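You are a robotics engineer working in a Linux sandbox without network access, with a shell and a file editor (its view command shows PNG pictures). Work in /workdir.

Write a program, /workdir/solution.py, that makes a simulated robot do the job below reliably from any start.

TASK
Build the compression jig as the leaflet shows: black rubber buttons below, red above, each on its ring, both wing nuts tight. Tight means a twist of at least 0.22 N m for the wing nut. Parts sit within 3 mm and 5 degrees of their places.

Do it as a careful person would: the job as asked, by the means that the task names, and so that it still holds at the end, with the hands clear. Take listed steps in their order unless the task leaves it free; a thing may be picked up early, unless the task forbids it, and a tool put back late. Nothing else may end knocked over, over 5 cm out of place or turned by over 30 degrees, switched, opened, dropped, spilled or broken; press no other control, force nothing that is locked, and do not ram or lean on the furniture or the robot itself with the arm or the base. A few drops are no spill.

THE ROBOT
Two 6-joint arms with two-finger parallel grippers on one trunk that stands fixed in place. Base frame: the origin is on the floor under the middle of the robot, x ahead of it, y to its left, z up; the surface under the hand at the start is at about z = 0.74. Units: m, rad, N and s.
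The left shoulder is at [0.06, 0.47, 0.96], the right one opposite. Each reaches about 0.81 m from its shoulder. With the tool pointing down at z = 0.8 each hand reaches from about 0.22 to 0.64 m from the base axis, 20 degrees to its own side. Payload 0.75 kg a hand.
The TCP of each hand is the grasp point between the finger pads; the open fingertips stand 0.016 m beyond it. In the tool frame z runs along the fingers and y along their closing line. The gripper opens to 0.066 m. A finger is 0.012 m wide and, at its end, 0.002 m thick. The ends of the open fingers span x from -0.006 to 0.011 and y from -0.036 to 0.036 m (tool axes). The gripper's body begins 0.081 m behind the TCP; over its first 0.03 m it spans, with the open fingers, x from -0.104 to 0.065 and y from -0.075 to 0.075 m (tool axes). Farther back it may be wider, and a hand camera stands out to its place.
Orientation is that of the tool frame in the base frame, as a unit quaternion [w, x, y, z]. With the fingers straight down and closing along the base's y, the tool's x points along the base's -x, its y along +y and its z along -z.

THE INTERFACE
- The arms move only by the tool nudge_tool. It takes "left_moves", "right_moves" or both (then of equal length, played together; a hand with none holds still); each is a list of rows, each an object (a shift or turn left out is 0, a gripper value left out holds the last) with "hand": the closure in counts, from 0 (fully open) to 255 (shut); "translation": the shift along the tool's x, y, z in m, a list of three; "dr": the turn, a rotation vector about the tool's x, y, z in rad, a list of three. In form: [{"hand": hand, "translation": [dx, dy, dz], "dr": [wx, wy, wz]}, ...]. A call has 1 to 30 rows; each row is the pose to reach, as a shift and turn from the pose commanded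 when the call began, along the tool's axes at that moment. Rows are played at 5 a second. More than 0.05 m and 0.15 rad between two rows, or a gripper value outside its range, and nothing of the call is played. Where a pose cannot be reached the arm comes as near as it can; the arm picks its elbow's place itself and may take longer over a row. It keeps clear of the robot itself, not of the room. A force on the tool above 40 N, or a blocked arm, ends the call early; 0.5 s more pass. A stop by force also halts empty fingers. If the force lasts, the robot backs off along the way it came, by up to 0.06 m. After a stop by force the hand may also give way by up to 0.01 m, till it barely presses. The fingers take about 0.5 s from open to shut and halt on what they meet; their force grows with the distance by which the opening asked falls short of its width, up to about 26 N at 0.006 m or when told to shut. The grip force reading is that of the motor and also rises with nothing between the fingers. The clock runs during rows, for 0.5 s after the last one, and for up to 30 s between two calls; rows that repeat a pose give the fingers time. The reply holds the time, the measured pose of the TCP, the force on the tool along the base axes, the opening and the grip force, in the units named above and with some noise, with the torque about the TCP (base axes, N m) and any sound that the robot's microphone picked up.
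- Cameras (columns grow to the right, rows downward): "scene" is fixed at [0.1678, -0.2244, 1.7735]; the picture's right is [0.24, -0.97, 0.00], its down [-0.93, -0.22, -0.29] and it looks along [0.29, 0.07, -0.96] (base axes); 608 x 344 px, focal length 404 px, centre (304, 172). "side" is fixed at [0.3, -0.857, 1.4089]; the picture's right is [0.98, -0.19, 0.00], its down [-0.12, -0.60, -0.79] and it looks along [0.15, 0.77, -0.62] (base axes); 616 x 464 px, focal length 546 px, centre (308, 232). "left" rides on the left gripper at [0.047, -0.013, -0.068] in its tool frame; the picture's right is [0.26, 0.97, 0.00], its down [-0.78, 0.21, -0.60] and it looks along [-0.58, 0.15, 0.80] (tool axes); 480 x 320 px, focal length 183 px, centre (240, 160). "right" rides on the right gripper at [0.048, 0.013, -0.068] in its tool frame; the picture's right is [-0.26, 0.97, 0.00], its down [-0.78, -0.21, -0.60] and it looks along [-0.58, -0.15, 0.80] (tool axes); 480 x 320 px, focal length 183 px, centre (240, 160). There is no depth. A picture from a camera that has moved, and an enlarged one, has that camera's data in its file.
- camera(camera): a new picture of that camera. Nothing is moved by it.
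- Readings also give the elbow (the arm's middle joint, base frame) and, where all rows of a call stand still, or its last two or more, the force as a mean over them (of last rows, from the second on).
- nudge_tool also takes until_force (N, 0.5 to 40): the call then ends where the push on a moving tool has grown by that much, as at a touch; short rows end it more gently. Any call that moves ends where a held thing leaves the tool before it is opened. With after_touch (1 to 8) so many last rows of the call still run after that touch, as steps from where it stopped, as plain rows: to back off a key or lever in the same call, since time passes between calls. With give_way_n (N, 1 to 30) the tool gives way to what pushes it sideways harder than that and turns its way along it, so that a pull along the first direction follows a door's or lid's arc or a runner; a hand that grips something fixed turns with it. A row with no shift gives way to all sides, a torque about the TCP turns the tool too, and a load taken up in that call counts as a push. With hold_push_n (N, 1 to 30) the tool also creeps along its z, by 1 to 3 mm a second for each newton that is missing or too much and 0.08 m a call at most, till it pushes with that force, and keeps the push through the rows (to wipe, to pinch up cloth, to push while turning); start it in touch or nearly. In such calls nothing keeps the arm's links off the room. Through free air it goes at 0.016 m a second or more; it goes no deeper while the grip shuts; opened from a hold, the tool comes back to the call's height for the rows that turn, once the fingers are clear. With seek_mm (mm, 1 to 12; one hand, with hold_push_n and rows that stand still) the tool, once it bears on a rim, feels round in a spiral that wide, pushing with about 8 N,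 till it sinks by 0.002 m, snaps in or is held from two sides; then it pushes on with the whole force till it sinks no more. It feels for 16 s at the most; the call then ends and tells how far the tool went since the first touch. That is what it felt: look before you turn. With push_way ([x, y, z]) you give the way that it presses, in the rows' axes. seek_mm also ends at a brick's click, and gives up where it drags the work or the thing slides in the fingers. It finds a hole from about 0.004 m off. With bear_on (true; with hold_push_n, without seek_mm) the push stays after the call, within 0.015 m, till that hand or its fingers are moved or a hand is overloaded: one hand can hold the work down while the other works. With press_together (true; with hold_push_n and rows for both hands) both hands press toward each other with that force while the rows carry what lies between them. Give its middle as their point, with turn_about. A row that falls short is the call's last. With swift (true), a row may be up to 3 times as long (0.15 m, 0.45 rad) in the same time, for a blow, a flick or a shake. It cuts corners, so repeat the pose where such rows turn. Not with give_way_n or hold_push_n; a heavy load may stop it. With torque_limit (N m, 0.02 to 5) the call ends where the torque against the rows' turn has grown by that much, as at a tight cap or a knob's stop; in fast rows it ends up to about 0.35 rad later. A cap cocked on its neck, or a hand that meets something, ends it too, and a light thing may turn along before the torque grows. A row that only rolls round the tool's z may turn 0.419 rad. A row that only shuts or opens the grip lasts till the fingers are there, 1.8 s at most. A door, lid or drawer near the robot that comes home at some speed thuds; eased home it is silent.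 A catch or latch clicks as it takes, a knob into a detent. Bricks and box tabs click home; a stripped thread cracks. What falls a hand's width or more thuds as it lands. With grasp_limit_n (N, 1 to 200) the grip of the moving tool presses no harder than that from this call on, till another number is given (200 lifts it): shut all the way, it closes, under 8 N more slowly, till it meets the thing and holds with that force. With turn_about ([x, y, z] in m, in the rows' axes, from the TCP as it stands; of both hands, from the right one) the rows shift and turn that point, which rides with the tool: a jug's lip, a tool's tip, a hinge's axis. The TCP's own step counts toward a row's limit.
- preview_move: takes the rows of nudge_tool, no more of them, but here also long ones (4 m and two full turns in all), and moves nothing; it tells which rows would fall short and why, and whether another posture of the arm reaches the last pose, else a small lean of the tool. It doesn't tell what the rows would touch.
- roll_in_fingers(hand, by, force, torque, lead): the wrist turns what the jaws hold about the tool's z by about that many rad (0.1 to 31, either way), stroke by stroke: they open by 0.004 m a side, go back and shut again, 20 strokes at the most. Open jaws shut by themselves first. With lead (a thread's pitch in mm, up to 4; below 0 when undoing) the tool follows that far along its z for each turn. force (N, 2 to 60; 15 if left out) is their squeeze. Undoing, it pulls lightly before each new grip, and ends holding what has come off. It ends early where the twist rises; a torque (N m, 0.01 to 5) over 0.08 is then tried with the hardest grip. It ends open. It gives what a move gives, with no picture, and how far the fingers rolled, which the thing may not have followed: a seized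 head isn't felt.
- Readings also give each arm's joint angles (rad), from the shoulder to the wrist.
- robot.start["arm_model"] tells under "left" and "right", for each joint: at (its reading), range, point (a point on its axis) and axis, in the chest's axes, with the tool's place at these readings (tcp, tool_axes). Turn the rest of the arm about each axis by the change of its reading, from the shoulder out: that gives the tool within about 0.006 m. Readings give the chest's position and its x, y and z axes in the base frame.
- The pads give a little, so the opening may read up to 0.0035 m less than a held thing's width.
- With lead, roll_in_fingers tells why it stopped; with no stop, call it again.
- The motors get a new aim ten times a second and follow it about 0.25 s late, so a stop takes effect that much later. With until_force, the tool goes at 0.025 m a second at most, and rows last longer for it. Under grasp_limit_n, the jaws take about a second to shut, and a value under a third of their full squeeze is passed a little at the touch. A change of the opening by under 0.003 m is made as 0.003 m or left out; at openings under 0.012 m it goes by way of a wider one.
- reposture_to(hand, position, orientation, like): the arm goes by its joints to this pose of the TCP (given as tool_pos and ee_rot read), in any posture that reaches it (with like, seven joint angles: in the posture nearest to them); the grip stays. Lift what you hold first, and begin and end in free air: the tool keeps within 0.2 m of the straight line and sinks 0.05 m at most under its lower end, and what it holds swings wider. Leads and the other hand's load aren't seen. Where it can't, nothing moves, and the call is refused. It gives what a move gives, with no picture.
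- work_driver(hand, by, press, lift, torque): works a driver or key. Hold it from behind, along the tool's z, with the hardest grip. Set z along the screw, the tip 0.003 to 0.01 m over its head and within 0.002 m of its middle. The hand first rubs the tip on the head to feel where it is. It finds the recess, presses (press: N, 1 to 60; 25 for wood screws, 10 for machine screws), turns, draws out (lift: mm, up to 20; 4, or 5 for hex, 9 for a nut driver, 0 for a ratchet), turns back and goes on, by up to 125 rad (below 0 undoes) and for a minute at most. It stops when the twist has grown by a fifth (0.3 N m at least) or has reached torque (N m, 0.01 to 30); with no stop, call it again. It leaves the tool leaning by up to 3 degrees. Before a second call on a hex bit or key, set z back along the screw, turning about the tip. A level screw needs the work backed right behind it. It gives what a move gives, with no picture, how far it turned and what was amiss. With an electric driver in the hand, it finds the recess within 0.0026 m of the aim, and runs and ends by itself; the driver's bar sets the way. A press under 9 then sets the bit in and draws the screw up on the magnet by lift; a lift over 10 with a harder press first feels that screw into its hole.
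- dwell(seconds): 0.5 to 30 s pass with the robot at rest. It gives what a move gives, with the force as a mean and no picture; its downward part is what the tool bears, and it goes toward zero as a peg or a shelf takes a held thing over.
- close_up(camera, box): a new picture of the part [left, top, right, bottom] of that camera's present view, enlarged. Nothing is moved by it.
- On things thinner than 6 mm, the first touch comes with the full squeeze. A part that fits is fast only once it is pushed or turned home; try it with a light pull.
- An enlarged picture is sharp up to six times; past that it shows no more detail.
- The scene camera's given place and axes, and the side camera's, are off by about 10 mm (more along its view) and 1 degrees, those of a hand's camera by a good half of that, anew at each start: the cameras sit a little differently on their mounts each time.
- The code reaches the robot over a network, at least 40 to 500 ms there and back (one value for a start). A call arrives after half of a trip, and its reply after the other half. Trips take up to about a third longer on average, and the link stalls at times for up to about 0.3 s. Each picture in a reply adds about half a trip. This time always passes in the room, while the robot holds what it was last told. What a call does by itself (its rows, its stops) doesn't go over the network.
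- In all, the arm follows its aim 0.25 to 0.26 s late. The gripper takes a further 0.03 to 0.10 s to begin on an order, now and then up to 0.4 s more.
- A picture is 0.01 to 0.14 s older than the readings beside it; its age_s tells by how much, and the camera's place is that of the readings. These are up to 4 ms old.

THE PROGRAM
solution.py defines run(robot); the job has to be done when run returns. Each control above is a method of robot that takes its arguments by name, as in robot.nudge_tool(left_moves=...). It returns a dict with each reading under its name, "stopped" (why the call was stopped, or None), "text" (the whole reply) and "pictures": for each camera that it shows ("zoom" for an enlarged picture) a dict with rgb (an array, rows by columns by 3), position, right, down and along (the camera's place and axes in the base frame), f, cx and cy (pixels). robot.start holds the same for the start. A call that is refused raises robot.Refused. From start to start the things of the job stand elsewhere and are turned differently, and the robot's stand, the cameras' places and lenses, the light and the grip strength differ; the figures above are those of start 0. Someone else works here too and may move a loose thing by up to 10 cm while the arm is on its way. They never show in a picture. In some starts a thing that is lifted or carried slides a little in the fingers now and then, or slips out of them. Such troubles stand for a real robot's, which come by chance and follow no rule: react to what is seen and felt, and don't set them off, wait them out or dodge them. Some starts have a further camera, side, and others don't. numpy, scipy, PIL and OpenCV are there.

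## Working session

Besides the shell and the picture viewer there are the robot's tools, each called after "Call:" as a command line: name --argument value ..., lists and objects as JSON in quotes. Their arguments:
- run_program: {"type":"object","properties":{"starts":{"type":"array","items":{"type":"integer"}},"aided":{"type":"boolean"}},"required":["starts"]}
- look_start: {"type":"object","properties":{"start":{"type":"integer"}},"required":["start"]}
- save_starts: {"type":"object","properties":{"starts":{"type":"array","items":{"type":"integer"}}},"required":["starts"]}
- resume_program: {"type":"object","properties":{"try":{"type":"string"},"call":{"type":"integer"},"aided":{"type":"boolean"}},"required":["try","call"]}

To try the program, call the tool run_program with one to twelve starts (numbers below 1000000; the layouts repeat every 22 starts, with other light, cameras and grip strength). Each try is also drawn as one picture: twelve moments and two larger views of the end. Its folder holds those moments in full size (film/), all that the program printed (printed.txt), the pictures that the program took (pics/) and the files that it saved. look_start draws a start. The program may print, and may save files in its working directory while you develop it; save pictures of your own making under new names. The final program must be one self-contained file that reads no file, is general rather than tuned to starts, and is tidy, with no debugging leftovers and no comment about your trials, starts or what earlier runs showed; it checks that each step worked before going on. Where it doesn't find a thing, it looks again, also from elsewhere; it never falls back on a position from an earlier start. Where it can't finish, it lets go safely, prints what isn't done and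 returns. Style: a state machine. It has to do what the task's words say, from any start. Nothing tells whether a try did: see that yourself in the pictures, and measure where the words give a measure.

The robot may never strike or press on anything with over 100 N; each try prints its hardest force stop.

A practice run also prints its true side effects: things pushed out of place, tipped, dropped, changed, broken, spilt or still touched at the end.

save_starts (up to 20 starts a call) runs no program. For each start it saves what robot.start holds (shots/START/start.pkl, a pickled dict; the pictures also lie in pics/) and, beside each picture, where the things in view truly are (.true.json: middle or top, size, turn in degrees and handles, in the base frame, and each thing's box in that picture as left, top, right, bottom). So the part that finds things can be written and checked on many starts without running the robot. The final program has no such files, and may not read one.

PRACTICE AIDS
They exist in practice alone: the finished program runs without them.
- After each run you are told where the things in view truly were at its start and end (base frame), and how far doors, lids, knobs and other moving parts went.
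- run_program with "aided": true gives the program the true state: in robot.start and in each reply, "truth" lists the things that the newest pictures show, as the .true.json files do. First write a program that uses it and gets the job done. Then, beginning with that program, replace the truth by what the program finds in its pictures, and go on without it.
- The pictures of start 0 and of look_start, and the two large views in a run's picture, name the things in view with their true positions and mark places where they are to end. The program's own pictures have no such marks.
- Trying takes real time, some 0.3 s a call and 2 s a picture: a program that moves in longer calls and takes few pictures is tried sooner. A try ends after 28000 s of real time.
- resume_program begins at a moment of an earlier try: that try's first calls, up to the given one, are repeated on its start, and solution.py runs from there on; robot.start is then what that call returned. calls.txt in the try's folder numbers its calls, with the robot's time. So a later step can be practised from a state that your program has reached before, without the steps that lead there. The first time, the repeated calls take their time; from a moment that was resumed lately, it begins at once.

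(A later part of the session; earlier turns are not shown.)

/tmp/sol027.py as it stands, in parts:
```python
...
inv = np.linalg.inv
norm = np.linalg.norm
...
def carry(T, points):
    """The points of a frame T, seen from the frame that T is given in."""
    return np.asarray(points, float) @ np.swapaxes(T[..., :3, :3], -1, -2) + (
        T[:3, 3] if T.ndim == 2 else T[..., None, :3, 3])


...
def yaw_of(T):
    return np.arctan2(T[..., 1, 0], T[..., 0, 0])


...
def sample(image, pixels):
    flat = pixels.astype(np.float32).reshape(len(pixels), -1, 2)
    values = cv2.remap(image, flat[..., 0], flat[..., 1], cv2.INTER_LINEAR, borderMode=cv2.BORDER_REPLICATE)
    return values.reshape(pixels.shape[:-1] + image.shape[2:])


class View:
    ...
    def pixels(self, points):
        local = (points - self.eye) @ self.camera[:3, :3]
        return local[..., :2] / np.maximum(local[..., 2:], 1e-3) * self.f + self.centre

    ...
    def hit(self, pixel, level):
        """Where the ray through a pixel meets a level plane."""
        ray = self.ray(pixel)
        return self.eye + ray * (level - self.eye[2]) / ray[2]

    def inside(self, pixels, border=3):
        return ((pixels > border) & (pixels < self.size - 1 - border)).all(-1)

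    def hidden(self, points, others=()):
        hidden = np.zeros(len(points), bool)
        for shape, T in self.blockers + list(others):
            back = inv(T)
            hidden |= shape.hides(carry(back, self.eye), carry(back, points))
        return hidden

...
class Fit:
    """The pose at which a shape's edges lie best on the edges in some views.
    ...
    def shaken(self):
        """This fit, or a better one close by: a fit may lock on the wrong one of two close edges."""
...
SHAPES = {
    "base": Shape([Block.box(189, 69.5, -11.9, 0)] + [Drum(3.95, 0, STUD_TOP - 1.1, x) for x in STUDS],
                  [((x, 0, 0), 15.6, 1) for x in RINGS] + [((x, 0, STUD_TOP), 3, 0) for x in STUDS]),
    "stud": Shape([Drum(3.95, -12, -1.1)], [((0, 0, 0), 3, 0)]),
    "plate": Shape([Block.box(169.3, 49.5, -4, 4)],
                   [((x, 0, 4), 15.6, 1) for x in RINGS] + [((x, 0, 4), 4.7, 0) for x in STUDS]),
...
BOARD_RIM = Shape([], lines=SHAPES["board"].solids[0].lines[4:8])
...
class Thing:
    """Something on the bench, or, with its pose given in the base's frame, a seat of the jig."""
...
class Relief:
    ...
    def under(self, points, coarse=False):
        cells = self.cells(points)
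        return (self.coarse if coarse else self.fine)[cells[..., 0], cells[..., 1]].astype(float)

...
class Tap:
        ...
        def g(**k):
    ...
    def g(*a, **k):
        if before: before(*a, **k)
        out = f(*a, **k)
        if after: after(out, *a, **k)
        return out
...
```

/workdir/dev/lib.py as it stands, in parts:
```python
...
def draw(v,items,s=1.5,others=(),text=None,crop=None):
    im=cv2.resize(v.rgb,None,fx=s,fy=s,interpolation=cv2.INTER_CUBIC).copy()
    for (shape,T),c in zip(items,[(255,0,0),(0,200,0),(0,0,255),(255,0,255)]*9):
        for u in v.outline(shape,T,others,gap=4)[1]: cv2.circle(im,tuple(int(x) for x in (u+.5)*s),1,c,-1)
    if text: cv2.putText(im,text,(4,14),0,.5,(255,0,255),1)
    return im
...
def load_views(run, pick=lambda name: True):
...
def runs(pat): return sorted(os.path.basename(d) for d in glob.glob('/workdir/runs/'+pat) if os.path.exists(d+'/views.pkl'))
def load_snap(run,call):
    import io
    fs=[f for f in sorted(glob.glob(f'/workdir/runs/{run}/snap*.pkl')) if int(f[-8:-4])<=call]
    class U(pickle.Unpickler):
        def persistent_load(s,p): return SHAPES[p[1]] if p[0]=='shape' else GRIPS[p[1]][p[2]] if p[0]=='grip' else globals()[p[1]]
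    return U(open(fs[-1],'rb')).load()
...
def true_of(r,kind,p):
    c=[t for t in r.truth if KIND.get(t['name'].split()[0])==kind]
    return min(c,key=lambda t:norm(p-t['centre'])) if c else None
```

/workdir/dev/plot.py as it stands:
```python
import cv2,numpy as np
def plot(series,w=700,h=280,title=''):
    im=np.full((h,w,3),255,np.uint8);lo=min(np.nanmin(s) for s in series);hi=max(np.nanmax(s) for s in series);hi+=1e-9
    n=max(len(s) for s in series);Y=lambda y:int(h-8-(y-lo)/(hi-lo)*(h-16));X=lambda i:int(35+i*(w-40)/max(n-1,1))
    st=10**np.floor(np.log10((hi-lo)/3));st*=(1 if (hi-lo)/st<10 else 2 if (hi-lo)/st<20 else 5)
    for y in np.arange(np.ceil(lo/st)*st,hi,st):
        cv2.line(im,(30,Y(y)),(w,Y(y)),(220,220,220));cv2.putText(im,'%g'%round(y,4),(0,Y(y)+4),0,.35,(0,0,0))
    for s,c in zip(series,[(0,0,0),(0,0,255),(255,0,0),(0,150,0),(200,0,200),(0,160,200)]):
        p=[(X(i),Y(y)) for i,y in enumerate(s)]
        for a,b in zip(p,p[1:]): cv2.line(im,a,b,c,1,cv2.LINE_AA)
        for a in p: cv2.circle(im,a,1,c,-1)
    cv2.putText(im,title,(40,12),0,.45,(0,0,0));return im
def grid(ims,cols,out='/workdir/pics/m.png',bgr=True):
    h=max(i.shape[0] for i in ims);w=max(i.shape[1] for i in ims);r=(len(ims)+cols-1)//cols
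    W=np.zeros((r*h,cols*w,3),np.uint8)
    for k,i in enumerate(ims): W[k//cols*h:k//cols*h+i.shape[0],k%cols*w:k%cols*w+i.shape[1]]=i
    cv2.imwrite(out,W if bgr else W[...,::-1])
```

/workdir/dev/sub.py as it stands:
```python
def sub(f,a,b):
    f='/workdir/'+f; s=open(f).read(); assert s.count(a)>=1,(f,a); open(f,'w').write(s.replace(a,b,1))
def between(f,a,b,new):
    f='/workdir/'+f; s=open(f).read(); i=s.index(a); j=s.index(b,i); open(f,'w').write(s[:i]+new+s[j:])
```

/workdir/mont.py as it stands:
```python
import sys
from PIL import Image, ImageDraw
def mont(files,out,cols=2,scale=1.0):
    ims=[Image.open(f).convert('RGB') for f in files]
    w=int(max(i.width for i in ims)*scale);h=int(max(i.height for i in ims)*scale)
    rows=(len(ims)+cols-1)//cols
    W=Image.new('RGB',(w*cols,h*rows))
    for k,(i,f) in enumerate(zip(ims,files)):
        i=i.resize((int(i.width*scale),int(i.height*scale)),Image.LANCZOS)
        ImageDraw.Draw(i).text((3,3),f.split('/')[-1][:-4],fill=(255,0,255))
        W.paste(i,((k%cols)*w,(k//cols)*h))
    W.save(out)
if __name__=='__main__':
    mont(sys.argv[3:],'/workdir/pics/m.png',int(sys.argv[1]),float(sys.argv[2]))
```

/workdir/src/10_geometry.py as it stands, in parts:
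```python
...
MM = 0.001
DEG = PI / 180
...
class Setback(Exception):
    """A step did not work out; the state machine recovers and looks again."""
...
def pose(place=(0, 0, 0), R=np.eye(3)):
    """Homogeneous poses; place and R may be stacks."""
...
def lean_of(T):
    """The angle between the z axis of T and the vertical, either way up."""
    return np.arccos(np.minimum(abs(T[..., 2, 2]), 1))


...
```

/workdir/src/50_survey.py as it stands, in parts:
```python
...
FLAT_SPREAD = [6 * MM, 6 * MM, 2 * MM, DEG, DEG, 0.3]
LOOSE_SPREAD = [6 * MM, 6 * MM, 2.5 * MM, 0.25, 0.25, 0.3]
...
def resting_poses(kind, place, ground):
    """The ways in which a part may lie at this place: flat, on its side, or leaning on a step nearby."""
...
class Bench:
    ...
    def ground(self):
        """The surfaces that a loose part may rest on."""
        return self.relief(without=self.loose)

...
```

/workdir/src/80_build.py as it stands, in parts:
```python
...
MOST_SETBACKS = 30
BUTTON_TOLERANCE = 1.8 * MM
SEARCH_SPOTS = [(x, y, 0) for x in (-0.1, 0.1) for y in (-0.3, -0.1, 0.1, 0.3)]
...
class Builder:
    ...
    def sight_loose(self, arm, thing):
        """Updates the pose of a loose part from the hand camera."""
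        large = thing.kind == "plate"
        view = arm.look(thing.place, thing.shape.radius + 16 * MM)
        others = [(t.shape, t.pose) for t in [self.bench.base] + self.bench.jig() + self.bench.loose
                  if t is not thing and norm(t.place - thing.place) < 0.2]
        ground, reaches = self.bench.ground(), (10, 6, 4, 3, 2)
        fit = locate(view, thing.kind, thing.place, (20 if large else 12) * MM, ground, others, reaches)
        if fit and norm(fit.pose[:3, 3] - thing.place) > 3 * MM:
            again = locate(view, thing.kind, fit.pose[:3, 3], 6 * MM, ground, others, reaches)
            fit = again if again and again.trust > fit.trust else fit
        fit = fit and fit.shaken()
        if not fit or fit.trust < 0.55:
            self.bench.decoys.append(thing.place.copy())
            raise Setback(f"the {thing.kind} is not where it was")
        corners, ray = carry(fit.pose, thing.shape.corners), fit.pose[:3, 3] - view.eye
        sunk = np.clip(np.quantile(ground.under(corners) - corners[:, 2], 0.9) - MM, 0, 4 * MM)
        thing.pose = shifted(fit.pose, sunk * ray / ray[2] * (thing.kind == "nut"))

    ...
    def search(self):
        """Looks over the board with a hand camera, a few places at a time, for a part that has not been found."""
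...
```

```bash
cd /workdir && cat src/50_survey.py; python mont.py 4 0.65 $(ls runs/027_start18/s0{325,373,375,389,407}_loose*.jpg runs/027_start2/s0{400,447,480}_loose*.jpg) >/dev/null
```

```text
# ---------------------------------------------------------------- finding things

LYING, PROPPED = spin(0, PI / 2), spin(0, 124 * DEG)
FLAT_SPREAD = [6 * MM, 6 * MM, 2 * MM, DEG, DEG, 0.3]
LOOSE_SPREAD = [6 * MM, 6 * MM, 2.5 * MM, 0.25, 0.25, 0.3]


def headings(step, full=360):
    return spin(2, np.arange(0, full, step) * DEG)


def resting_poses(kind, place, ground):
    """The ways in which a part may lie at this place: flat, on its side, or leaning on a step nearby."""
    if kind in ("base", "plate"):
        return [laid(kind, R, place, ground.under(place)) for R in headings(3, 180)]
    if kind == "nut":
        lying = headings(15) @ LYING
        level = [*headings(15, 180), *lying, *headings(15) @ PROPPED,
                 *lying @ spin(2, 17 * DEG), *lying @ spin(2, -17 * DEG)]
        leaning = lying
    elif kind == "washer":
        level = leaning = [np.eye(3)]
    else:
        level, leaning = [np.eye(3), *headings(15, 180) @ LYING], [np.eye(3)]
    ways = headings(15)[..., 0]
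    near, around = ground.under(place + 4 * MM * ways), ground.under(place + 15 * MM * ways)
    poses = [laid(kind, R, place, height) for height in {near.min(), near.max()} for R in level]
    if 5 * MM < np.ptp(around):
        downhill = unit((around < around.max() - 5 * MM) @ ways)
        for tilt in (20, 33, 46):
            for swing in (0,) if kind == "nut" else (-30, -15, 0, 15, 30):
                turn = rot_exp(np.cross(UP, spin(2, swing * DEG) @ downhill) * tilt * DEG)
                poses += [laid(kind, turn @ R, place, around.min()) for R in leaning]
    return poses


def locate(view, kind, place, reach, ground, others=(), reaches=(8, 5, 3, 2)):
    """The best fit of a part that rests within reach of a place; None if there is none."""
    fits, room = [], {True: 3, False: 5}
    for _, T in view.search(SHAPES[kind], resting_poses(kind, place, ground), reach, others):
        flat, corners = bool(lean_of(T) < 3 * DEG), Thing(kind, T).corners
        if room[flat] and np.quantile(ground.under(corners) - corners[:, 2], 0.85) < 6 * MM:
            room[flat] -= 1
            fit = Fit([(view, SHAPES[kind], others)], T, FLAT_SPREAD if flat else LOOSE_SPREAD, reaches=reaches)
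            fits.append((fit.trust + 0.04 * flat, len(fits), fit))
    return max(fits)[2] if fits else None


def ring_mean(mask, inner, outer):
    """The mean of a mask between two distances (cells) from each cell."""
    distance = np.hypot(*np.mgrid[-outer:outer + 1, -outer:outer + 1])
    kernel = ((distance >= inner) & (distance <= outer)).astype(np.float32)
    return cv2.filter2D(mask.astype(np.float32), -1, kernel / kernel.sum())


class Overview:
    """Several views joined into a map of the board's surroundings, with colours relative to its wood."""

    HALF = np.array([380, 620])

    def __init__(self, views, board):
        self.views, self.board = views, board
        x, y = np.mgrid[-self.HALF[0]:self.HALF[0], -self.HALF[1]:self.HALF[1]] * MM
        self.points = carry(board, np.stack([x, y, np.full(x.shape, 6 * MM)], -1))
        self.outside = np.maximum(abs(x) - BOARD_HALF[0], abs(y) - BOARD_HALF[1])
        self.source, best = np.full(x.shape, -1), np.zeros(x.shape)
        colours = np.zeros(self.points.shape, np.float32)
        for number, view in enumerate(views):
            pixels = view.pixels(self.points)
            worth = np.minimum(np.minimum(pixels, view.size - pixels).min(-1), 150) / view.pixel_size(board[:3, 3]) ** 2
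            worth[self.shadows(view, view.blockers)] = 0
            wood = (worth > 0) & (self.outside < 0)
            if wood.sum() > 5000:
                seen, better = sample(view.log, pixels), worth > best
                colours[better] = seen[better] - np.median(seen[wood][::7], axis=0)
                self.source[better], best[better] = number, worth[better]
        red, yellow, light = colours[..., 0] - colours[..., 1], colours[..., 1] - colours[..., 2], colours.mean(-1)
        grey = (abs(red + 0.04) < 0.16) & (yellow > -0.36)
        dark, steel = grey & (light < -0.5), grey & (yellow < -0.08) & (light > -0.55)
        self.pale = grey & (light > -0.3) & (self.source >= 0)
        holes = np.minimum(3 * (ring_mean(light, 7, 10) - ring_mean(light, 0, 3)), 0.9) - ring_mean(steel, 14, 18)
        self.masks = {"base": steel, "plate": steel, "nut": steel, "washer": dark, "black": dark,
                      "red": red > 0.3, "spacer": (yellow > 0.1) & (red < 0.25)}
        self.holes = holes * (ring_mean(light, 6, 9).clip(None, 0) > -0.2)
        self.table = self.table_top(np.dstack([red, yellow]))

    def table_top(self, hues):
        """The cells over the table: those hemmed in by the hue that is found round the board."""
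        hue = np.median(hues[(self.outside > 5 * MM) & (self.outside < 25 * MM)], axis=0)
        top = (norm(hues - hue, axis=-1) < 0.22) | (self.outside < 25 * MM)
        top = cv2.morphologyEx(top.astype(np.uint8), cv2.MORPH_CLOSE, np.ones((7, 7), np.uint8))
        outline = max(cv2.findContours(top, cv2.RETR_EXTERNAL, cv2.CHAIN_APPROX_SIMPLE)[0], key=cv2.contourArea)
        return cv2.drawContours(np.zeros_like(top), [outline], 0, 1, -1) > 0

    def shadows(self, view, things):
        """The cells that these (shape, pose) cover in a view."""
        covered = np.zeros(self.source.shape, np.uint8)
        for shape, T in things:
            for solid in shape.solids:
                feet = np.array([view.hit(pixel, self.points[0, 0, 2]) for pixel in view.pixels(carry(T, solid.corners))])
                cells = np.clip(carry(inv(self.board), feet)[:, :2] / MM + self.HALF, -5000, 5000)
                cv2.fillConvexPoly(covered, cv2.convexHull(cells[:, ::-1].astype(np.int32)), 1)
        return cv2.dilate(covered, np.ones((5, 5), np.uint8)) > 0

    def likeness(self, kind, known):
        """How much each cell looks like the middle of such a part, leaving out the things already known."""
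        free = self.table.copy()
        for number, view in enumerate(self.views):
            free &= ~(self.shadows(view, known) & (self.source == number))
        mask = self.masks[kind] & free
        if kind in ("base", "plate"):
            return ring_mean(mask, 0, 45) * (self.outside < 30 * MM)
        if kind == "washer":
            return ring_mean(mask, 6, 10) - ring_mean(mask, 0, 3) - 2 * ring_mean(mask, 15, 19)
        if kind == "nut":
            return 1.5 * ring_mean(mask, 0, 15) - 2 * ring_mean(mask, 26, 32)
        if kind == "spacer":
            return np.maximum(ring_mean(mask, 0, 10) - ring_mean(mask, 15, 19), self.holes * free)
        return ring_mean(mask, 0, 11) - ring_mean(mask, 20, 24)

    def clutter(self, kind, known):
        """A coarse map of the places beside the board where something other than the known things looks like a part."""
        alike = (self.likeness(kind, [(thing.shape, thing.pose) for thing in known]) > 0.1) & (self.outside > 12 * MM)
        return cv2.dilate(alike.astype(np.uint8), np.ones((13, 13), np.uint8))[::4, ::4] > 0

    def find(self, kind, count, known, ground, decoys=(), clutter=None):
        """The count likeliest parts of a kind; known holds the things that they cannot be."""
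        others = [(thing.shape, thing.pose) for thing in known]
        likeness, shape, found = self.likeness(kind, others), SHAPES[kind], []
        likeness *= np.interp(self.outside, [20 * MM, 120 * MM], [1, 0.5])
        doubts = np.zeros(likeness.shape) if clutter is None else np.kron(clutter, np.ones((4, 4)))
        likeness *= 1 - 0.6 * doubts
        large = shape.radius > 50 * MM
        for _ in range(count + 3):
            cell = np.unravel_index(likeness.argmax(), likeness.shape)
            like, view = likeness[cell], self.views[self.source[cell]]
            if like < 0.1:
                break
            cv2.circle(likeness, (int(cell[1]), int(cell[0])), 40 if large else 20, 0, -1)
            pixel = view.pixels(self.points[cell])
            ray = np.array([view.hit(pixel, level) for level in np.arange(0.82, TABLE, -2 * MM)])
            place = ray[np.argmax(ray[:, 2] - ground.under(ray) < 7 * MM)]
            fit = locate(view, kind, place, 60 * MM if large else 7 * MM, ground, others,
                         reaches=(6, 4, 3, 2) if large else (3, 2, 2))
            if fit and fit.trust > 0.4:
                doubt = 2 * doubts[cell] + sum(norm(fit.pose[:2, 3] - decoy[:2]) < 15 * MM for decoy in decoys)
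                found.append((fit.trust + 0.6 * like - 0.3 * doubt, Thing(kind, fit.pose)))
        chosen = []
        for _, thing in sorted(found, key=lambda entry: -entry[0]):
            if all(norm(thing.place - other.place) > (45 if large else 12) * MM for other in chosen):
                chosen.append(thing)
        return chosen[:count]

    def leaflet(self):
        """The leaflet's stand, known by the lower edge of the large pale sheet behind the board."""
        sheet = self.pale & (self.outside > 4 * MM)
        sheet[:self.HALF[0]] = False
        sheet = cv2.morphologyEx(sheet.astype(np.uint8), cv2.MORPH_OPEN, np.ones((5, 5), np.uint8))
        sheet = cv2.morphologyEx(sheet, cv2.MORPH_CLOSE, np.ones((9, 9), np.uint8))
        outlines = cv2.findContours(sheet, cv2.RETR_EXTERNAL, cv2.CHAIN_APPROX_NONE)[0]
        for outline in sorted(outlines, key=cv2.contourArea, reverse=True)[:3]:
            corners = cv2.approxPolyDP(cv2.convexHull(outline), 6, True)[:, 0, ::-1]
            sides = [(a, b) for a, b in zip(corners, np.roll(corners, 1, 0))
                     if abs(b[1] - a[1]) > 300 and max(a[0], b[0]) < 2 * self.HALF[0] - 10]
            if sides:
                ends = []
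                for cell in map(tuple, min(sides, key=lambda side: side[0][0] + side[1][0])):
                    view = self.views[self.source[cell]]
                    ends.append(view.hit(view.pixels(self.points[cell]), TABLE))
                along = ends[1] - ends[0]
                return Thing("leaflet", pose(np.mean(ends, 0), spin(2, -np.arctan(along[0] / along[1]))))
        return Thing("leaflet", self.board @ pose([BOARD_HALF[0] + 20 * MM, 0, TABLE - BOARD_TOP]))


class Bench:
    """What is known of the things on the table, and the fixed camera that surveys them."""

    def __init__(self, robot):
        self.robot = robot
        self.camera = self.board = self.base = None
        self.fixtures, self.loose, self.decoys, self.clutter = [], [], [], {}
        self.seats, self.built = leaflet_seats(), []

    def jig(self):
        """The parts that are on the base already."""
        return [Thing(seat.kind, self.base.pose @ seat.pose) for seat in self.built]

    def furniture(self):
        return [self.board, Thing("beam", pose()), *self.fixtures]

    def relief(self, without=()):
        return Relief([t for t in self.furniture() + [self.base] + self.jig() + self.loose if t not in without])

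    def ground(self):
        """The surfaces that a loose part may rest on."""
        return self.relief(without=self.loose)

    def blockers(self, without=None):
        return [(t.shape, t.pose) for t in [self.base] + self.jig() + self.loose if t is not without]

    def open_seats(self):
        return [seat for seat in self.seats if seat not in self.built]

    def missing(self, kind):
        return sum(seat.kind == kind for seat in self.open_seats())

    def photograph(self):
        """The fixed camera's whole picture and enlargements that cover the board, which is found at first use."""
        wide = self.robot.camera(camera="scene")["pictures"]["scene"]
        first = self.board is None
        if first:
            camera = pose(wide["position"], proper(np.array([wide["right"], wide["down"], wide["along"]]).T))
            view = View(wide, camera)
            guesses = [pose([0.5, 0, BOARD_TOP], R) for R in spin(2, np.arange(-20, 21, 2) * DEG)]
            board = Fit([(view, BOARD_RIM, ())], view.search(BOARD_RIM, guesses, 0.25)[0][1], [0.03] * 6).pose
        else:
            camera, board = self.camera, self.board.pose
        views = [View(wide, camera)]
        for middle in carry(inv(camera) @ board, [(x, y, 0) for x in (-0.11, 0.11) for y in (-0.3, 0, 0.3)]):
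            tile = self.robot.close_up(camera="scene", box=zoom_box(wide, middle, 0.155))
            views.append(View(tile["pictures"]["zoom"], camera))
        if first:
            fit = Fit([(view, BOARD_RIM, ()) for view in views[1:]], board, [0.03] * 6, reaches=(6, 4, 3, 2))
            if fit.support < 0.5:
                raise Setback("the board is not to be seen")
            self.board = Thing("board", pose([*fit.pose[:2, 3], BOARD_TOP], spin(2, yaw_of(fit.pose))))
            self.camera = self.board.pose @ inv(fit.pose) @ camera
            for view in views:
                view.camera = self.camera
        return views

    def survey(self, load, more_views=()):
        """Finds the base and all the parts that are still loose, except the load of a hand."""
        views = self.photograph() + list(more_views)
        overview = Overview(views, self.board.pose)
        first = not self.fixtures
        self.find_base(overview)
        if first:
            self.fixtures.append(overview.leaflet())
        self.loose = []
        for kind in ("plate", "red", "spacer", "washer", "black", "nut"):
            known = self.jig() + self.loose
            if kind in ("plate", "nut"):
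                known += [self.base] + [thing for thing in self.fixtures[1:] if kind == "nut"]
            else:
                known = [thing for thing in known if thing.kind != "plate"]
            ground = self.ground()
            if first and kind in STANDS:
                ground.fine += np.ptp(SHAPES[STANDS[kind]].corners[:, 2])
            count = self.missing(kind) - bool(load and load.kind == kind)
            found = overview.find(kind, count, known, ground, self.decoys, self.clutter.get(kind))
            if first:
                self.clutter[kind] = overview.clutter(kind, known + found)
            if first and kind in STANDS:
                self.fixtures += [Thing(STANDS[kind], shifted(levelled(t.pose), UP * t.shape.corners[:, 2].min()))
                                  for t in found]
            self.loose += found

    def find_base(self, overview):
        """Looks for the base where it was, and then all over the board."""
        if self.base:
            stack = [(thing.shape, thing.pose) for thing in self.jig()]
            fit = Fit([(view, self.base.shape, stack) for view in overview.views[1:]], self.base.pose,
                      FLAT_SPREAD, reaches=(4, 3, 2))
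            if fit.trust > 0.55:
                self.base.pose = on_board(fit.pose)
                return
        found = overview.find("base", 1, [], Relief([Thing("board", self.board.pose @ pose(R=np.diag([1.3, 1.2, 1])))]))
        if not found:
            raise Setback("the base is not to be seen")
        base = on_board(found[0].pose)
        if self.base and base[:3, 0] @ self.base.pose[:3, 0] < 0:
            base = base @ pose(R=spin(2, PI))
        self.base = Thing("base", base)

    def register(self, base):
        """Shifts all that the fixed camera has told, so that the base is where the hands see it."""
        shift = base @ inv(self.base.pose)
        self.camera = shift @ self.camera
        for thing in [self.board, self.base] + self.fixtures + self.loose:
            thing.pose = shift @ thing.pose


def on_board(base):
    """The pose of the base, set exactly level on the board."""
    return pose([base[0, 3], base[1, 3], BASE_TOP], spin(2, yaw_of(base)))
```

View /workdir/pics/m.png

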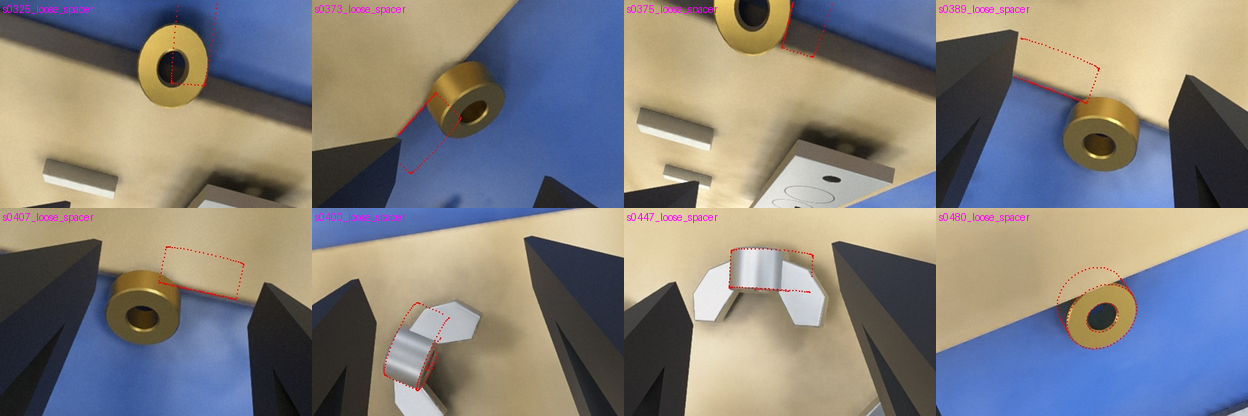

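```bash
cd /workdir && sed -n '/^class View/,$p' src/30_view.py; sed -n '/^def best_fit/,/^class Cal/p' src/70_sight.py | head -30; sed -n '/^def viewpoints/,/^def /p' src/70_sight.py
```

```text
class View:
    """A picture, the pose of its camera and the things (shape, pose) that may hide others in it."""

    def __init__(self, picture, camera, blockers=()):
        self.rgb, self.camera, self.blockers = picture["rgb"], camera, list(blockers)
        self.f, self.centre = picture["f"], np.array([picture["cx"], picture["cy"]]) - 0.5
        self.size = np.array(self.rgb.shape[1::-1])
        self.log = cv2.GaussianBlur(np.log(self.rgb.astype(np.float32) + 25), (0, 0), 0.7)
        self.maps = {}

    @property
    def eye(self):
        return self.camera[:3, 3]

    def pixels(self, points):
        local = (points - self.eye) @ self.camera[:3, :3]
        return local[..., :2] / np.maximum(local[..., 2:], 1e-3) * self.f + self.centre

    def ray(self, pixel):
        return self.camera[:3, :3] @ np.r_[(pixel - self.centre) / self.f, 1]

    def pixel_size(self, point):
        return max((point - self.eye) @ self.camera[:3, 2], 0.03) / self.f

    def hit(self, pixel, level):
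        """Where the ray through a pixel meets a level plane."""
        ray = self.ray(pixel)
        return self.eye + ray * (level - self.eye[2]) / ray[2]

    def inside(self, pixels, border=3):
        return ((pixels > border) & (pixels < self.size - 1 - border)).all(-1)

    def hidden(self, points, others=()):
        hidden = np.zeros(len(points), bool)
        for shape, T in self.blockers + list(others):
            back = inv(T)
            hidden |= shape.hides(carry(back, self.eye), carry(back, points))
        return hidden

    def outline(self, shape, T, others=(), gap=5):
        """The visible edges of a shape: points on it, their pixels, normals and dark-line flags."""
        spacing = max(gap * self.pixel_size(T[:3, 3]), shape.radius / 40)
        rows = shape.outline(carry(inv(T), self.eye), spacing)
        points = carry(T, rows[:, :3])
        pixels = self.pixels(points)
        along = unit(self.pixels(points + 1e-4 * rows[:, 3:6] @ T[:3, :3].T) - pixels)
        keep = self.inside(pixels) & ~self.hidden(points, others)
        return rows[keep, :3], pixels[keep], (along[:, ::-1] * [1, -1])[keep], rows[keep, 6] > 0

    def share_seen(self, shape, T, others):
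        """The share of a shape's outline that is in the picture and not hidden."""
        points = carry(T, shape.outline(carry(inv(T), self.eye), shape.radius / 5)[:, :3])
        return np.mean(self.inside(self.pixels(points), 15) & ~self.hidden(points, others))

    def nearest_edges(self, pixels, normals, dark, reach):
        """For each pixel the offset along its normal to the best edge nearby, and whether there is one."""
        offsets = np.arange(-2 * np.ceil(reach) - 4, 2 * np.ceil(reach) + 5) / 2
        strip = sample(self.log, pixels[:, None] + normals[:, None] * offsets[:, None])
        grey = strip.mean(-1)
        line = 2 * np.maximum(np.minimum(grey[:, 8:], grey[:, :-8]) - grey[:, 4:-4], 0)
        strength = np.where(dark[:, None], line, norm(strip[:, 6:-2] - strip[:, 2:-6], axis=-1))
        offsets = offsets[4:-4]
        peaks = np.zeros_like(strength)
        middle = strength[:, 1:-1]
        peaks[:, 1:-1] = middle * (middle >= strength[:, 2:]) * (middle >= strength[:, :-2])
        best = (np.sqrt(peaks) * np.exp(-0.5 * (offsets / (0.8 * reach)) ** 2)).argmax(1)
        top = peaks[np.arange(len(best)), best]
        weights = np.maximum(strength - 0.6 * top[:, None], 0) * (abs(offsets - offsets[best, None]) < 1.6)
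        return (weights * offsets).sum(1) / (weights.sum(1) + 1e-9), top > 0.05

    def edge_maps(self, shrink):
        """How much like an edge each place looks, for eight directions of the normal."""
        if shrink not in self.maps:
            small = cv2.GaussianBlur(self.log, (0, 0), 0.4 * shrink)[::shrink, ::shrink]
            dy, dx = np.gradient(small, axis=(0, 1))
            maps = np.array([norm(dx * np.cos(a) + dy * np.sin(a), axis=-1) for a in np.arange(8) * PI / 8])
            maps = np.maximum(maps - 1.2 * np.roll(maps, 4, 0), 0).astype(np.float32)
            self.maps[shrink] = np.array([cv2.GaussianBlur(m / (m + 0.06), (0, 0), 0.7) for m in maps])
        return self.maps[shrink]

    def search(self, shape, guesses, reach, others=(), level=True, shrink=None):
        """Slides each guessed pose over the picture by up to reach (m); returns (score, pose), best first."""
        size = self.pixel_size(guesses[0][:3, 3])
        shrink = shrink or int(np.clip(shape.radius / size / 22, 1, 4))
        span = int(min(reach / size, 400) / shrink) + 1
        maps = np.pad(self.edge_maps(shrink), ((0, 0), (span, span + 1), (span, span + 1)), constant_values=0.08)
        found = []
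        for T in guesses:
            _, pixels, normals, _ = self.outline(shape, T, others, gap=2 * shrink + 1)
            if len(pixels) < 12:
                continue
            bins = np.round(np.arctan2(normals[:, 1], normals[:, 0]) / PI * 8).astype(int) % 8
            votes = sum(maps[k, v:v + 2 * span + 1, u:u + 2 * span + 1]
                        for k, (u, v) in zip(bins, np.round(pixels / shrink).astype(int)))
            v, u = np.unravel_index(votes.argmax(), votes.shape)
            to_thing = T[:3, 3] - self.eye
            ray = self.ray(self.pixels(T[:3, 3]) + shrink * (np.array([u, v]) - span))
            way = UP if level else self.camera[:3, 2]
            if (to_thing @ way) * (ray @ way) > 0:
                found.append((votes.max() / (len(pixels) + 15),
                              shifted(T, ray * (to_thing @ way) / (ray @ way) - to_thing)))
        return sorted(found, key=lambda entry: -entry[0])


class Fit:
    """The pose at which a shape's edges lie best on the edges in some views.

    sights holds (view, shape, other things); spread says how far (m, rad) the pose may stray from anchor.
    """

    def __init__(self, sights, start, spread, anchor=None, reaches=(8, 5, 3, 2)):
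        anchor = start if anchor is None else anchor
        self.task = sights, spread, anchor
        prior = np.diag(1 / np.asarray(spread, float) ** 2)
        self.pose, self.support, self.count, self.information = start, 0.0, 0, np.zeros((6, 6))
        for reach in reaches:
            matches = [m for m in (self.match(*sight, reach) for sight in sights) if m]
            if not matches:
                return
            found = np.concatenate([m[4] for m in matches])
            for _ in range(3):
                miss, J = map(np.concatenate, zip(*[self.misses(*m[:4]) for m in matches]))
                weights = found / (1 + (miss / (0.22 * reach)) ** 2) * min(1, 40 * len(matches) / len(miss)) / 0.16
                self.information = J.T @ (J * weights[:, None])
                pull = J.T @ (weights * miss) + prior @ difference(self.pose, anchor)
                self.pose = twisted(self.pose, -np.linalg.solve(self.information + prior, pull))
            self.count = len(miss)
            tolerance = max(1.2, 0.25 * MM / sights[0][0].pixel_size(self.pose[:3, 3]))
            self.support = float(np.mean(found * np.clip(1.5 - 0.75 * abs(miss) / tolerance, 0, 1)))

    @property
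    def trust(self):
        """The share of the shape's edges that were found, marked down where few of them are in view."""
        return self.support * self.count / (self.count + 6)

    @property
    def evidence(self):
        """For weighing poses against each other: one that hides its edges gains nothing by it."""
        return self.count * (self.support - 0.4)

    def shaken(self):
        """This fit, or a better one close by: a fit may lock on the wrong one of two close edges."""
        sights, spread, anchor = self.task
        size, best = sights[0][1].radius, self
        jolts = np.diag(np.minimum([1.5 * MM] * 3 + [3 * MM / size] * 3, spread))[[0, 1, 3, 4, 5]]
        for _ in range(2):
            if 0.3 < best.trust < 0.8:
                starts = [twisted(best.pose, jolt) for jolt in np.vstack([np.zeros(6), jolts, -jolts])]
                best = max([best] + [Fit(sights, T, spread, anchor, (6, 4, 3, 2)) for T in starts],
                           key=lambda fit: fit.evidence)
        return best

    def match(self, view, shape, others, reach):
        points, pixels, normals, dark = view.outline(shape, self.pose, others)
        if len(points) < 8:
            return None
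        offsets, found = view.nearest_edges(pixels, normals, dark, reach)
        return view, points, pixels + normals * offsets[:, None], normals, found

    def misses(self, view, points, targets, normals):
        arms = points @ self.pose[:3, :3].T
        local = (arms + self.pose[:3, 3] - view.eye) @ view.camera[:3, :3]
        flat = local[:, :2] / local[:, 2:]
        slope = np.c_[normals, -(normals * flat).sum(1)] * view.f / local[:, 2:] @ view.camera[:3, :3].T
        return ((flat * view.f + view.centre - targets) * normals).sum(1), np.c_[slope, np.cross(arms, slope)]
def best_fit(view, shape, guesses, reach, spread, others=(), anchor=None, reaches=(8, 5, 3, 2), tries=3, level=False):
    """Fits a shape right at the first guess, and unless that is good, at the likeliest poses round all guesses."""
    sights = [(view, shape, others)]
    near = Fit(sights, guesses[0], spread, anchor, (4, 3, 2, 2))
    if near.trust > 0.86:
        return near
    starts = guesses[:1] + [T for _, T in view.search(shape, guesses, reach, others, level)[:tries]]
    far = max((Fit(sights, T, spread, anchor, reaches) for T in starts), key=lambda fit: fit.evidence)
    return (far if far.evidence > near.evidence + 0.04 * near.count else near).shaken()


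def fit_mount(arm):
    """Finds where the hand camera sits, from where it sees the fingers at three openings."""
    sights, tip = [], pose(FINGERTIP)
    for opening in (36 * MM, 50 * MM, FULL_OPENING):
        lines = finger_shapes(arm.grip(opening, rows=2))[0].lines
        picture = arm.robot.close_up(camera=arm.side, box=[135, 75, 360, 225])["pictures"]["zoom"]
        sights.append((View(picture, NOMINAL_MOUNT[arm.side]),
                       Shape([], lines=[(a - FINGERTIP, b - FINGERTIP) for a, b in lines]), ()))
    view, shape, _ = sights[1]
    guesses = [shifted(tip, view.camera[:3, 2] * depth * MM) for depth in range(-12, 13, 3)]
    fits = [Fit(sights, T, [0.01] * 3 + [0.012] * 3, tip, reaches=(10, 6, 4, 3, 2, 2))
            for _, T in view.search(shape, guesses, 18 * MM, level=False, shrink=2)[:3]]
    fit = max(fits, key=lambda fit: fit.trust)
    if fit.trust > 0.7:
        arm.mount = tip @ inv(fit.pose) @ NOMINAL_MOUNT[arm.side]
    return fit.trust > 0.7


class Calibration:
def viewpoints(arm, target, relief, room):
    """Tool poses from which the hand camera looks at a point with room to spare, the easiest first."""
    turns = np.array([R @ spin(1, lean * DEG) @ spin(0, roll * DEG) @ DOWN
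                      for R in headings(20) for lean in (-45, -30, -15, 0, 15, 30) for roll in (-18, 0, 18)])
    ways = turns @ arm.mount[:3, :3] @ unit(np.array([0, -0.25, 1]))
    tools = np.vstack([pose(target - distance * ways - turns @ arm.mount[:3, 3], turns)[ways[:, 2] < -0.6]
                       for distance in (0.2, 0.235, 0.28)])
    q = arm.chain.inverse(tools)
    hand = np.vstack([finger_points(FULL_OPENING), body_points(arm.side)])
    good = (arm.reaches(q, 0.15) & (abs(q[:, 3]) < 1.1) & (abs(q[:, 5]) < 2.2)
            & (relief.clearance(carry(tools, hand), coarse=True) > room))
    eyes = carry(tools[good], arm.mount[None, :3, 3])[:, 0] - target
    cost = norm(eyes, axis=1) / 0.1 - 2 * unit(eyes)[:, 2] + 0.3 * abs(q[good] - arm.q)[:, 3:].sum(1)
    return tools[good][cost.argsort()]


def best_fit(view, shape, guesses, reach, spread, others=(), anchor=None, reaches=(8, 5, 3, 2), tries=3, level=False):
```

```bash
cd /workdir && cat > dev/t_tint.py <<'P'
exec(open('/workdir/dev/lib.py').read())
from collections import defaultdict
D=defaultdict(list)
for run in runs('02[457]*'):
    for r in load_views(run,lambda n:n.startswith('loose')):
        t=true_of(r,r.kind,r.T[:3,3]); ok=t is not None and norm(r.T[:3,3]-t['centre'])<.009
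        if r.kind in('plate',) or (t is None and r.kind=='nut'): continue
        c=SHAPES[r.kind].solids[0].corners; mid=c.mean(0)
        p=carry(r.T,np.vstack([mid+k*(c-mid) for k in (.55,.8)])); p=p[~r.view.hidden(p,r.others)]
        px=r.view.pixels(p); px=px[r.view.inside(px)]
        if len(px)<5: continue
        s=sample(r.view.log,px); red,yel,li=s[:,0]-s[:,1],s[:,1]-s[:,2],s.mean(1)-np.median(r.view.log[::8,::8].mean(-1))
        D[r.kind,ok].append([*np.median([red,yel,li],axis=1)])
for k,v in sorted(D.items()):
    v=np.array(v); print(k,len(v),*[n+str(np.quantile(v[:,i],[0,.05,.5,.95,1])) for i,n in enumerate(['red','yel','li'])])
print(np.array(D['spacer',False])[:,1])
P
python dev/t_tint.py
```

```text
('black', np.False_) 13 red[-0.02 -0.02  0.    0.12  0.14] yel[-0.05 -0.05  0.    0.28  0.28] li[-0.98 -0.94 -0.73  0.13  0.14]
('black', np.True_) 66 red[-0.05 -0.04  0.01  0.04  0.06] yel[-0.03 -0.03  0.01  0.03  0.04] li[-0.94 -0.91 -0.85 -0.64 -0.55]
('nut', np.False_) 101 red[-0.3  -0.16  0.    0.06  0.12] yel[-0.45 -0.34  0.04  0.12  0.38] li[-0.4  -0.31 -0.11  0.14  0.21]
('nut', np.True_) 64 red[-0.05 -0.04  0.01  0.06  0.08] yel[-0.01  0.    0.03  0.09  0.15] li[-0.44 -0.28 -0.07  0.19  0.25]
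('red', np.False_) 16 red[0.14 0.14 0.73 0.98 0.98] yel[-0.05 -0.05  0.14  0.31  0.31] li[-0.69 -0.56 -0.27  0.08  0.1 ]
('red', np.True_) 84 red[0.65 0.66 0.72 0.75 0.77] yel[0.14 0.14 0.18 0.22 0.23] li[-0.81 -0.5  -0.44 -0.24 -0.1 ]
('spacer', np.False_) 38 red[-0.21 -0.05  0.03  0.15  0.19] yel[-0.36 -0.19  0.05  0.55  0.56] li[-0.84 -0.69 -0.11  0.3   0.34]
('spacer', np.True_) 69 red[0.04 0.11 0.16 0.19 0.2 ] yel[0.41 0.52 0.56 0.62 0.64] li[-0.43 -0.36 -0.19  0.04  0.27]
('washer', np.False_) 1 red[0.02 0.02 0.02 0.02 0.02] yel[0.05 0.05 0.05 0.05 0.05] li[-0.56 -0.56 -0.56 -0.56 -0.56]
('washer', np.True_) 30 red[-0.04 -0.03  0.02  0.05  0.06] yel[-0.01 -0.    0.04  0.07  0.08] li[-0.73 -0.7  -0.61 -0.56 -0.56]
[ 0.23  0.55  0.56  0.21  0.03  0.05  0.05 -0.17  0.03  0.05  0.05 -0.31  0.02 -0.    0.25 -0.36  0.02  0.12  0.21  0.5   0.16  0.5   0.5   0.52 -0.02 -0.02 -0.02 -0.02
 -0.02 -0.02  0.06 -0.01  0.18  0.04  0.52  0.05  0.54  0.21]
```

```bash
cd /workdir && python - <<'P'
import sys; sys.path.insert(0,'dev')
from sub import *
f='src/50_survey.py'
between(f,'def locate(view','def ring_mean','''def discolouring(view, kind, T, others):
    """From 0 to 1, how far the picture lacks the colour of a part at this pose."""
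    corners = SHAPES[kind].solids[0].corners
    points = carry(T, np.vstack([corners.mean(0) + share * (corners - corners.mean(0)) for share in (0.55, 0.8)]))
    pixels = view.pixels(points)
    pixels = pixels[view.inside(pixels) & ~view.hidden(points, others)]
    if not len(pixels):
        return 1.0
    hues = -np.diff(sample(view.log, pixels))
    low, high = HUES.get(kind, GREY_HUES)
    return max(1 - 2 * np.mean(((low < hues) & (hues < high)).all(1)), 0)


def locate(view, kind, place, reach, ground, others=(), reaches=(8, 5, 3, 2), coloured=False):
    """The merit and the best fit of a part that rests within reach of a place; the fit is None if there is none."""
    fits, room = [(0, 0, None)], [3, 5, 5 if kind == "nut" else 3]

    def penalty(T):
        return 0.35 * discolouring(view, kind, T, others) if coloured else 0

    for _, T in sorted(view.search(SHAPES[kind], resting_poses(kind, place, ground), reach, others),
                       key=lambda entry: penalty(entry[1]) - entry[0]):
        stance, corners = np.searchsorted([3 * DEG, 60 * DEG], lean_of(T)), Thing(kind, T).corners
        if room[stance] and np.quantile(ground.under(corners) - corners[:, 2], 0.85) < 6 * MM:
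            room[stance] -= 1
            fit = Fit([(view, SHAPES[kind], others)], T, LOOSE_SPREAD if stance else FLAT_SPREAD, reaches=reaches)
            fits.append((fit.trust + 0.04 * (not stance) - penalty(fit.pose), len(fits), fit))
    return max(fits)[::2]


''')
sub(f,'''LOOSE_SPREAD = [6 * MM, 6 * MM, 2.5 * MM, 0.25, 0.25, 0.3]
''','''LOOSE_SPREAD = [6 * MM, 6 * MM, 2.5 * MM, 0.25, 0.25, 0.3]

# The least and the most of log(red / green) and log(green / blue) on the parts.
GREY_HUES = (-0.2, -0.25), (0.2, 0.22)
HUES = {"spacer": ((-0.05, 0.37), (0.35, 1.5)), "red": ((0.45, -0.1), (2, 0.5))}
''')
sub(f,'''            fit = locate(view, kind, place, 60 * MM if large else 7 * MM, ground, others,
                         reaches=(6, 4, 3, 2) if large else (3, 2, 2))
''','''            _, fit = locate(view, kind, place, 60 * MM if large else 7 * MM, ground, others,
                            reaches=(6, 4, 3, 2) if large else (3, 2, 2))
''')
f='src/80_build.py'
between(f,'''        fit = locate(view, thing.kind, thing.place, (20''','''        corners, ray =''','''        _, fit = found = locate(view, thing.kind, thing.place, (20 if large else 14) * MM, ground, others, reaches, True)
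        if fit and norm(fit.pose[:3, 3] - thing.place) > 3 * MM:
            again = locate(view, thing.kind, fit.pose[:3, 3], 6 * MM, ground, others, reaches, True)
            _, fit = max(found, again, key=lambda entry: entry[0])
        fit = fit and fit.shaken()
        if not fit or fit.trust - 0.35 * discolouring(view, thing.kind, fit.pose, others) < 0.55:
            self.bench.decoys.append(thing.place.copy())
            raise Setback(f"the {thing.kind} is not where it was")
''')
sub(f,'BUTTON_TOLERANCE = 1.8 * MM','BUTTON_TOLERANCE = 1.6 * MM')
P
grep -n "def lean_of" -A4 src/10_geometry.py
cat > dev/t_loose.py <<'P'
exec(open('/workdir/dev/lib.py').read())
class A:
    def look(s,*a): return s.v
for run in runs(sys.argv[1]):
    out=[]
    for r in load_views(run,lambda n:n.startswith('loose')):
        b=load_snap(run,r.call); centre=r.view.hit(r.view.size/2,min(r.T[2,3],.762)); 
        place=r.T[:3,3] if norm(centre-r.T[:3,3])>.03 else centre
        a=A(); a.v=r.view; th=Thing(r.kind,pose(place)); b.bench.loose=[t for t in b.bench.loose if norm(t.place-place)>.025]; t=true_of(r,r.kind,place)
        if t and norm(place-t['centre'])>.035: t=None
        try: b.sight_loose(a,th)
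        except Setback: out.append('%d:%s NONE%s'%(r.call,r.kind[:2],'!!' if t else '')); continue
        tl=min(t['tilt'],180-t['tilt']) if t else -1; dz=th.pose[2,3]*1e3-t['centre'][2]*1e3 if t else 0
        if not t and r.kind!='nut': out.append('%d:%s FALSE'%(r.call,r.kind[:2]))
        elif t and (abs(lean_of(th.pose)/DEG-tl)>6 or abs(dz)>3.5 or tl>5 and r.kind!='nut'): out.append('%d:%s z%.1f tilt%.0f/%.0f'%(r.call,r.kind[:2],dz,lean_of(th.pose)/DEG,tl))
    print(run,', '.join(out),flush=True)
P
(timeout 500 python dev/t_loose.py '027_start[2379]' > /tmp/a.txt 2>&1 &); timeout 500 python dev/t_loose.py '027_start1[2678]' 2>&1 | tail; cat /tmp/a.txt | tail
```

```text
86:def lean_of(T):
87-    """The angle between the z axis of T and the vertical, either way up."""
88-    return np.arccos(np.minimum(abs(T[..., 2, 2]), 1))
89-
90-
027_start12 164:sp z-3.5 tilt1/0, 261:bl NONE, 453:re z7.0 tilt89/90
027_start16 176:bl z-1.0 tilt33/33, 551:re z-0.4 tilt36/36
027_start17 647:nu NONE
027_start18 182:bl z-0.1 tilt36/36, 289:sp NONE, 301:sp NONE, 313:sp NONE, 325:sp NONE!!, 337:sp NONE, 349:sp NONE, 361:sp NONE, 373:sp NONE!!, 375:sp z8.2 tilt87/44, 387:sp NONE!!, 389:sp z10.2 tilt1/44, 391:sp z11.9 tilt90/44, 393:sp z3.4 tilt86/44, 395:sp NONE!!, 407:sp z10.1 tilt1/44
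027_start2 181:sp NONE, 244:bl z2.8 tilt37/35, 271:bl z0.4 tilt31/32, 351:sp z-4.2 tilt2/0, 396:sp NONE, 398:sp NONE, 400:sp NONE, 402:sp NONE, 420:sp NONE, 422:sp NONE, 424:sp NONE, 447:sp NONE, 449:sp NONE, 461:sp NONE, 492:sp NONE
027_start3 
027_start7 135:sp NONE, 390:re z2.0 tilt45/45, 594:nu z4.2 tilt88/90
027_start9 303:sp z-0.5 tilt48/44
```

```bash
cd /workdir && cat > /tmp/d.py <<'P'
exec(open('/workdir/dev/lib.py').read())
ims=[]
for run,calls in (('027_start18',(373,389,407)),('027_start12',(453,))):
  for r in load_views(run,lambda n:n.startswith('loose')):
    if r.call not in calls: continue
    b=load_snap(run,r.call); g=b.bench.ground(); t=true_of(r,r.kind,r.T[:3,3]); c=np.array(t['centre'])
    centre=r.view.hit(r.view.size/2,.755); print(r.call,'centre',centre*1e3,'true',c*1e3,t['yaw'],t['tilt'],'board-frame',carry(inv(b.bench.board.pose),centre)*1e3,carry(inv(b.bench.board.pose),c)*1e3,'T',r.T[:3,3]*1e3)
    P=resting_poses(r.kind,centre,g); S=r.view.search(SHAPES[r.kind],P,.014,r.others)
    print(len(P),[(round(s,2),round(lean_of(T)/DEG),round(discolouring(r.view,r.kind,T,r.others),1),round(np.quantile(g.under(Thing(r.kind,T).corners)-Thing(r.kind,T).corners[:,2],.85)*1e3)) for s,T in S[:9]])
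    ims.append(draw(r.view,[(BOARD_RIM,b.bench.board.pose),(SHAPES[r.kind],S[0][1])],s=.65))
cv2.imwrite('pics/m.png',np.hstack(ims)[...,::-1])
P
python /tmp/d.py | sed 's/np.float..//g'
```

```text
373 centre [544.04 325.92 755.  ] true [545. 318. 750.] 60.0 44 board-frame [ 47.36 357.37   3.  ] [ 48.2  349.43  -2.  ] T [557.49 321.02 762.56]
28 [((0.6), 46, (0.2), 12), ((0.42), 33, 0, 12), ((0.42), 46, (0.0), 12), ((0.41), 33, 0, 13), ((0.4), 20, 0, 14), ((0.4), 46, (0.2), 12), ((0.39), 20, 0, 14), ((0.37), 20, 0, 14), ((0.37), 90, (1.0), -13)]
389 centre [550.59 318.79 755.  ] true [545. 318. 750.] 60.0 44 board-frame [ 53.8  350.14   3.  ] [ 48.2  349.43  -2.  ] T [563.76 315.23 766.36]
41 [((0.44), 20, 0, 13), ((0.43), 20, 0, 14), ((0.42), 46, 0, 11), ((0.42), 0, 0, 13), ((0.42), 20, 0, 14), ((0.42), 33, 0, 12), ((0.42), 20, 0, 14), ((0.41), 33, 0, 13), ((0.41), 20, 0, 14)]
407 centre [541.17 326.61 755.  ] true [545. 318. 750.] 60.0 44 board-frame [ 44.5 358.1   3. ] [ 48.2  349.43  -2.  ] T [531.88 314.29 766.37]
28 [((0.62), 46, 0, 12), ((0.51), 33, 0, 12), ((0.51), 46, 0, 12), ((0.5), 46, 0, 12), ((0.46), 0, 0, -2), ((0.45), 33, 0, 13), ((0.45), 33, 0, 13), ((0.44), 20, 0, 14), ((0.41), 20, 0, 14)]
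453 centre [ 403.84 -400.53  755.  ] true [ 402. -405.  755.] -4.0 90 board-frame [ -92.62 -365.84    3.  ] [ -94.47 -370.31    3.  ] T [ 406.86 -400.25  761.98]
28 [((0.44), 90, 0, -1), ((0.37), 46, 0, -5), ((0.37), 46, 0, -5), ((0.33), 20, 0, 0), ((0.33), 33, 0, -3), ((0.33), 33, 0, -3), ((0.32), 46, 0, -5), ((0.32), 20, 0, 1), ((0.31), 20, 0, 1)]
```

View /workdir/pics/m.png

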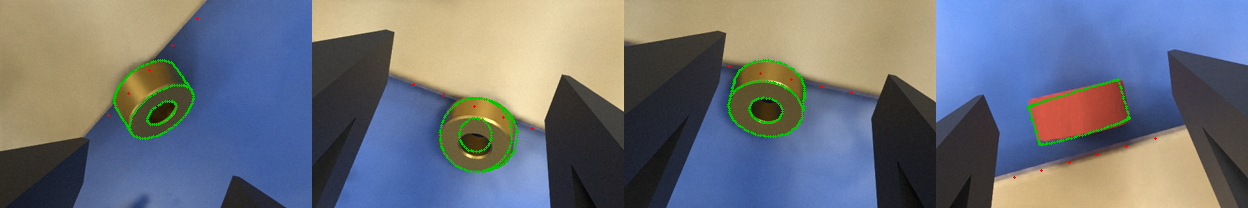

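```bash
cd /workdir && cat > /tmp/d.py <<'P'
exec(open('/workdir/dev/lib.py').read())
r=[r for r in load_views('027_start18',lambda n:n.startswith('loose')) if r.call==407][0]
b=load_snap('027_start18',407); g=b.bench.ground()
print([(f.kind,(f.place*1e3).round(),round(yaw_of(f.pose)/DEG)) for f in b.bench.fixtures+[b.bench.board]])
print((g.under(np.array([[.545,y,0] for y in np.arange(.305,.345,.002)]))*1e3).round())
centre=r.view.hit(r.view.size/2,.755); s,T=r.view.search(SHAPES[r.kind],resting_poses(r.kind,centre,g),.014,r.others)[0]
print(T[:3,2],T[:3,3]*1e3); c=Thing('spacer',T).corners; print(len(c),np.sort((g.under(c)-c[:,2])*1e3).round())
f=Fit([(r.view,SHAPES['spacer'],())],T,LOOSE_SPREAD,reaches=(10,6,4,3,2)); print(f.trust,f.pose[:3,2],f.pose[:3,3]*1e3)
P
python /tmp/d.py | sed 's/np.float..//g'
```

```text
[('leaflet', array([724., -85., 740.]), -2), ('risers', array([518., 198., 764.]), 91), ('risers', array([603., 199., 764.]), 91), ('peg', array([ 591., -251.,  760.]), -7), ('peg', array([545., 327., 755.]), 22), ('board', array([502., -32., 752.]), 1)]
[752. 752. 752. 752. 752. 752. 755. 755. 755. 755. 755. 755. 755. 755. 755. 755. 755. 740. 740. 740.]
[0.   0.72 0.69] [544.93 325.82 751.18]
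32 [-15. -15. -12.  -9.  -8.  -8.  -7.  -6.  -6.  -5.  -5.  -5.  -4.  -3.  -3.  -2.  -2.  -1.  -1.   1.   1.   4.   7.   8.   8.   9.  11.  13.  13.  15.  15.  15.]
0.8278708374285547 [-0.01  0.72  0.7 ] [544.63 325.85 749.22]
```

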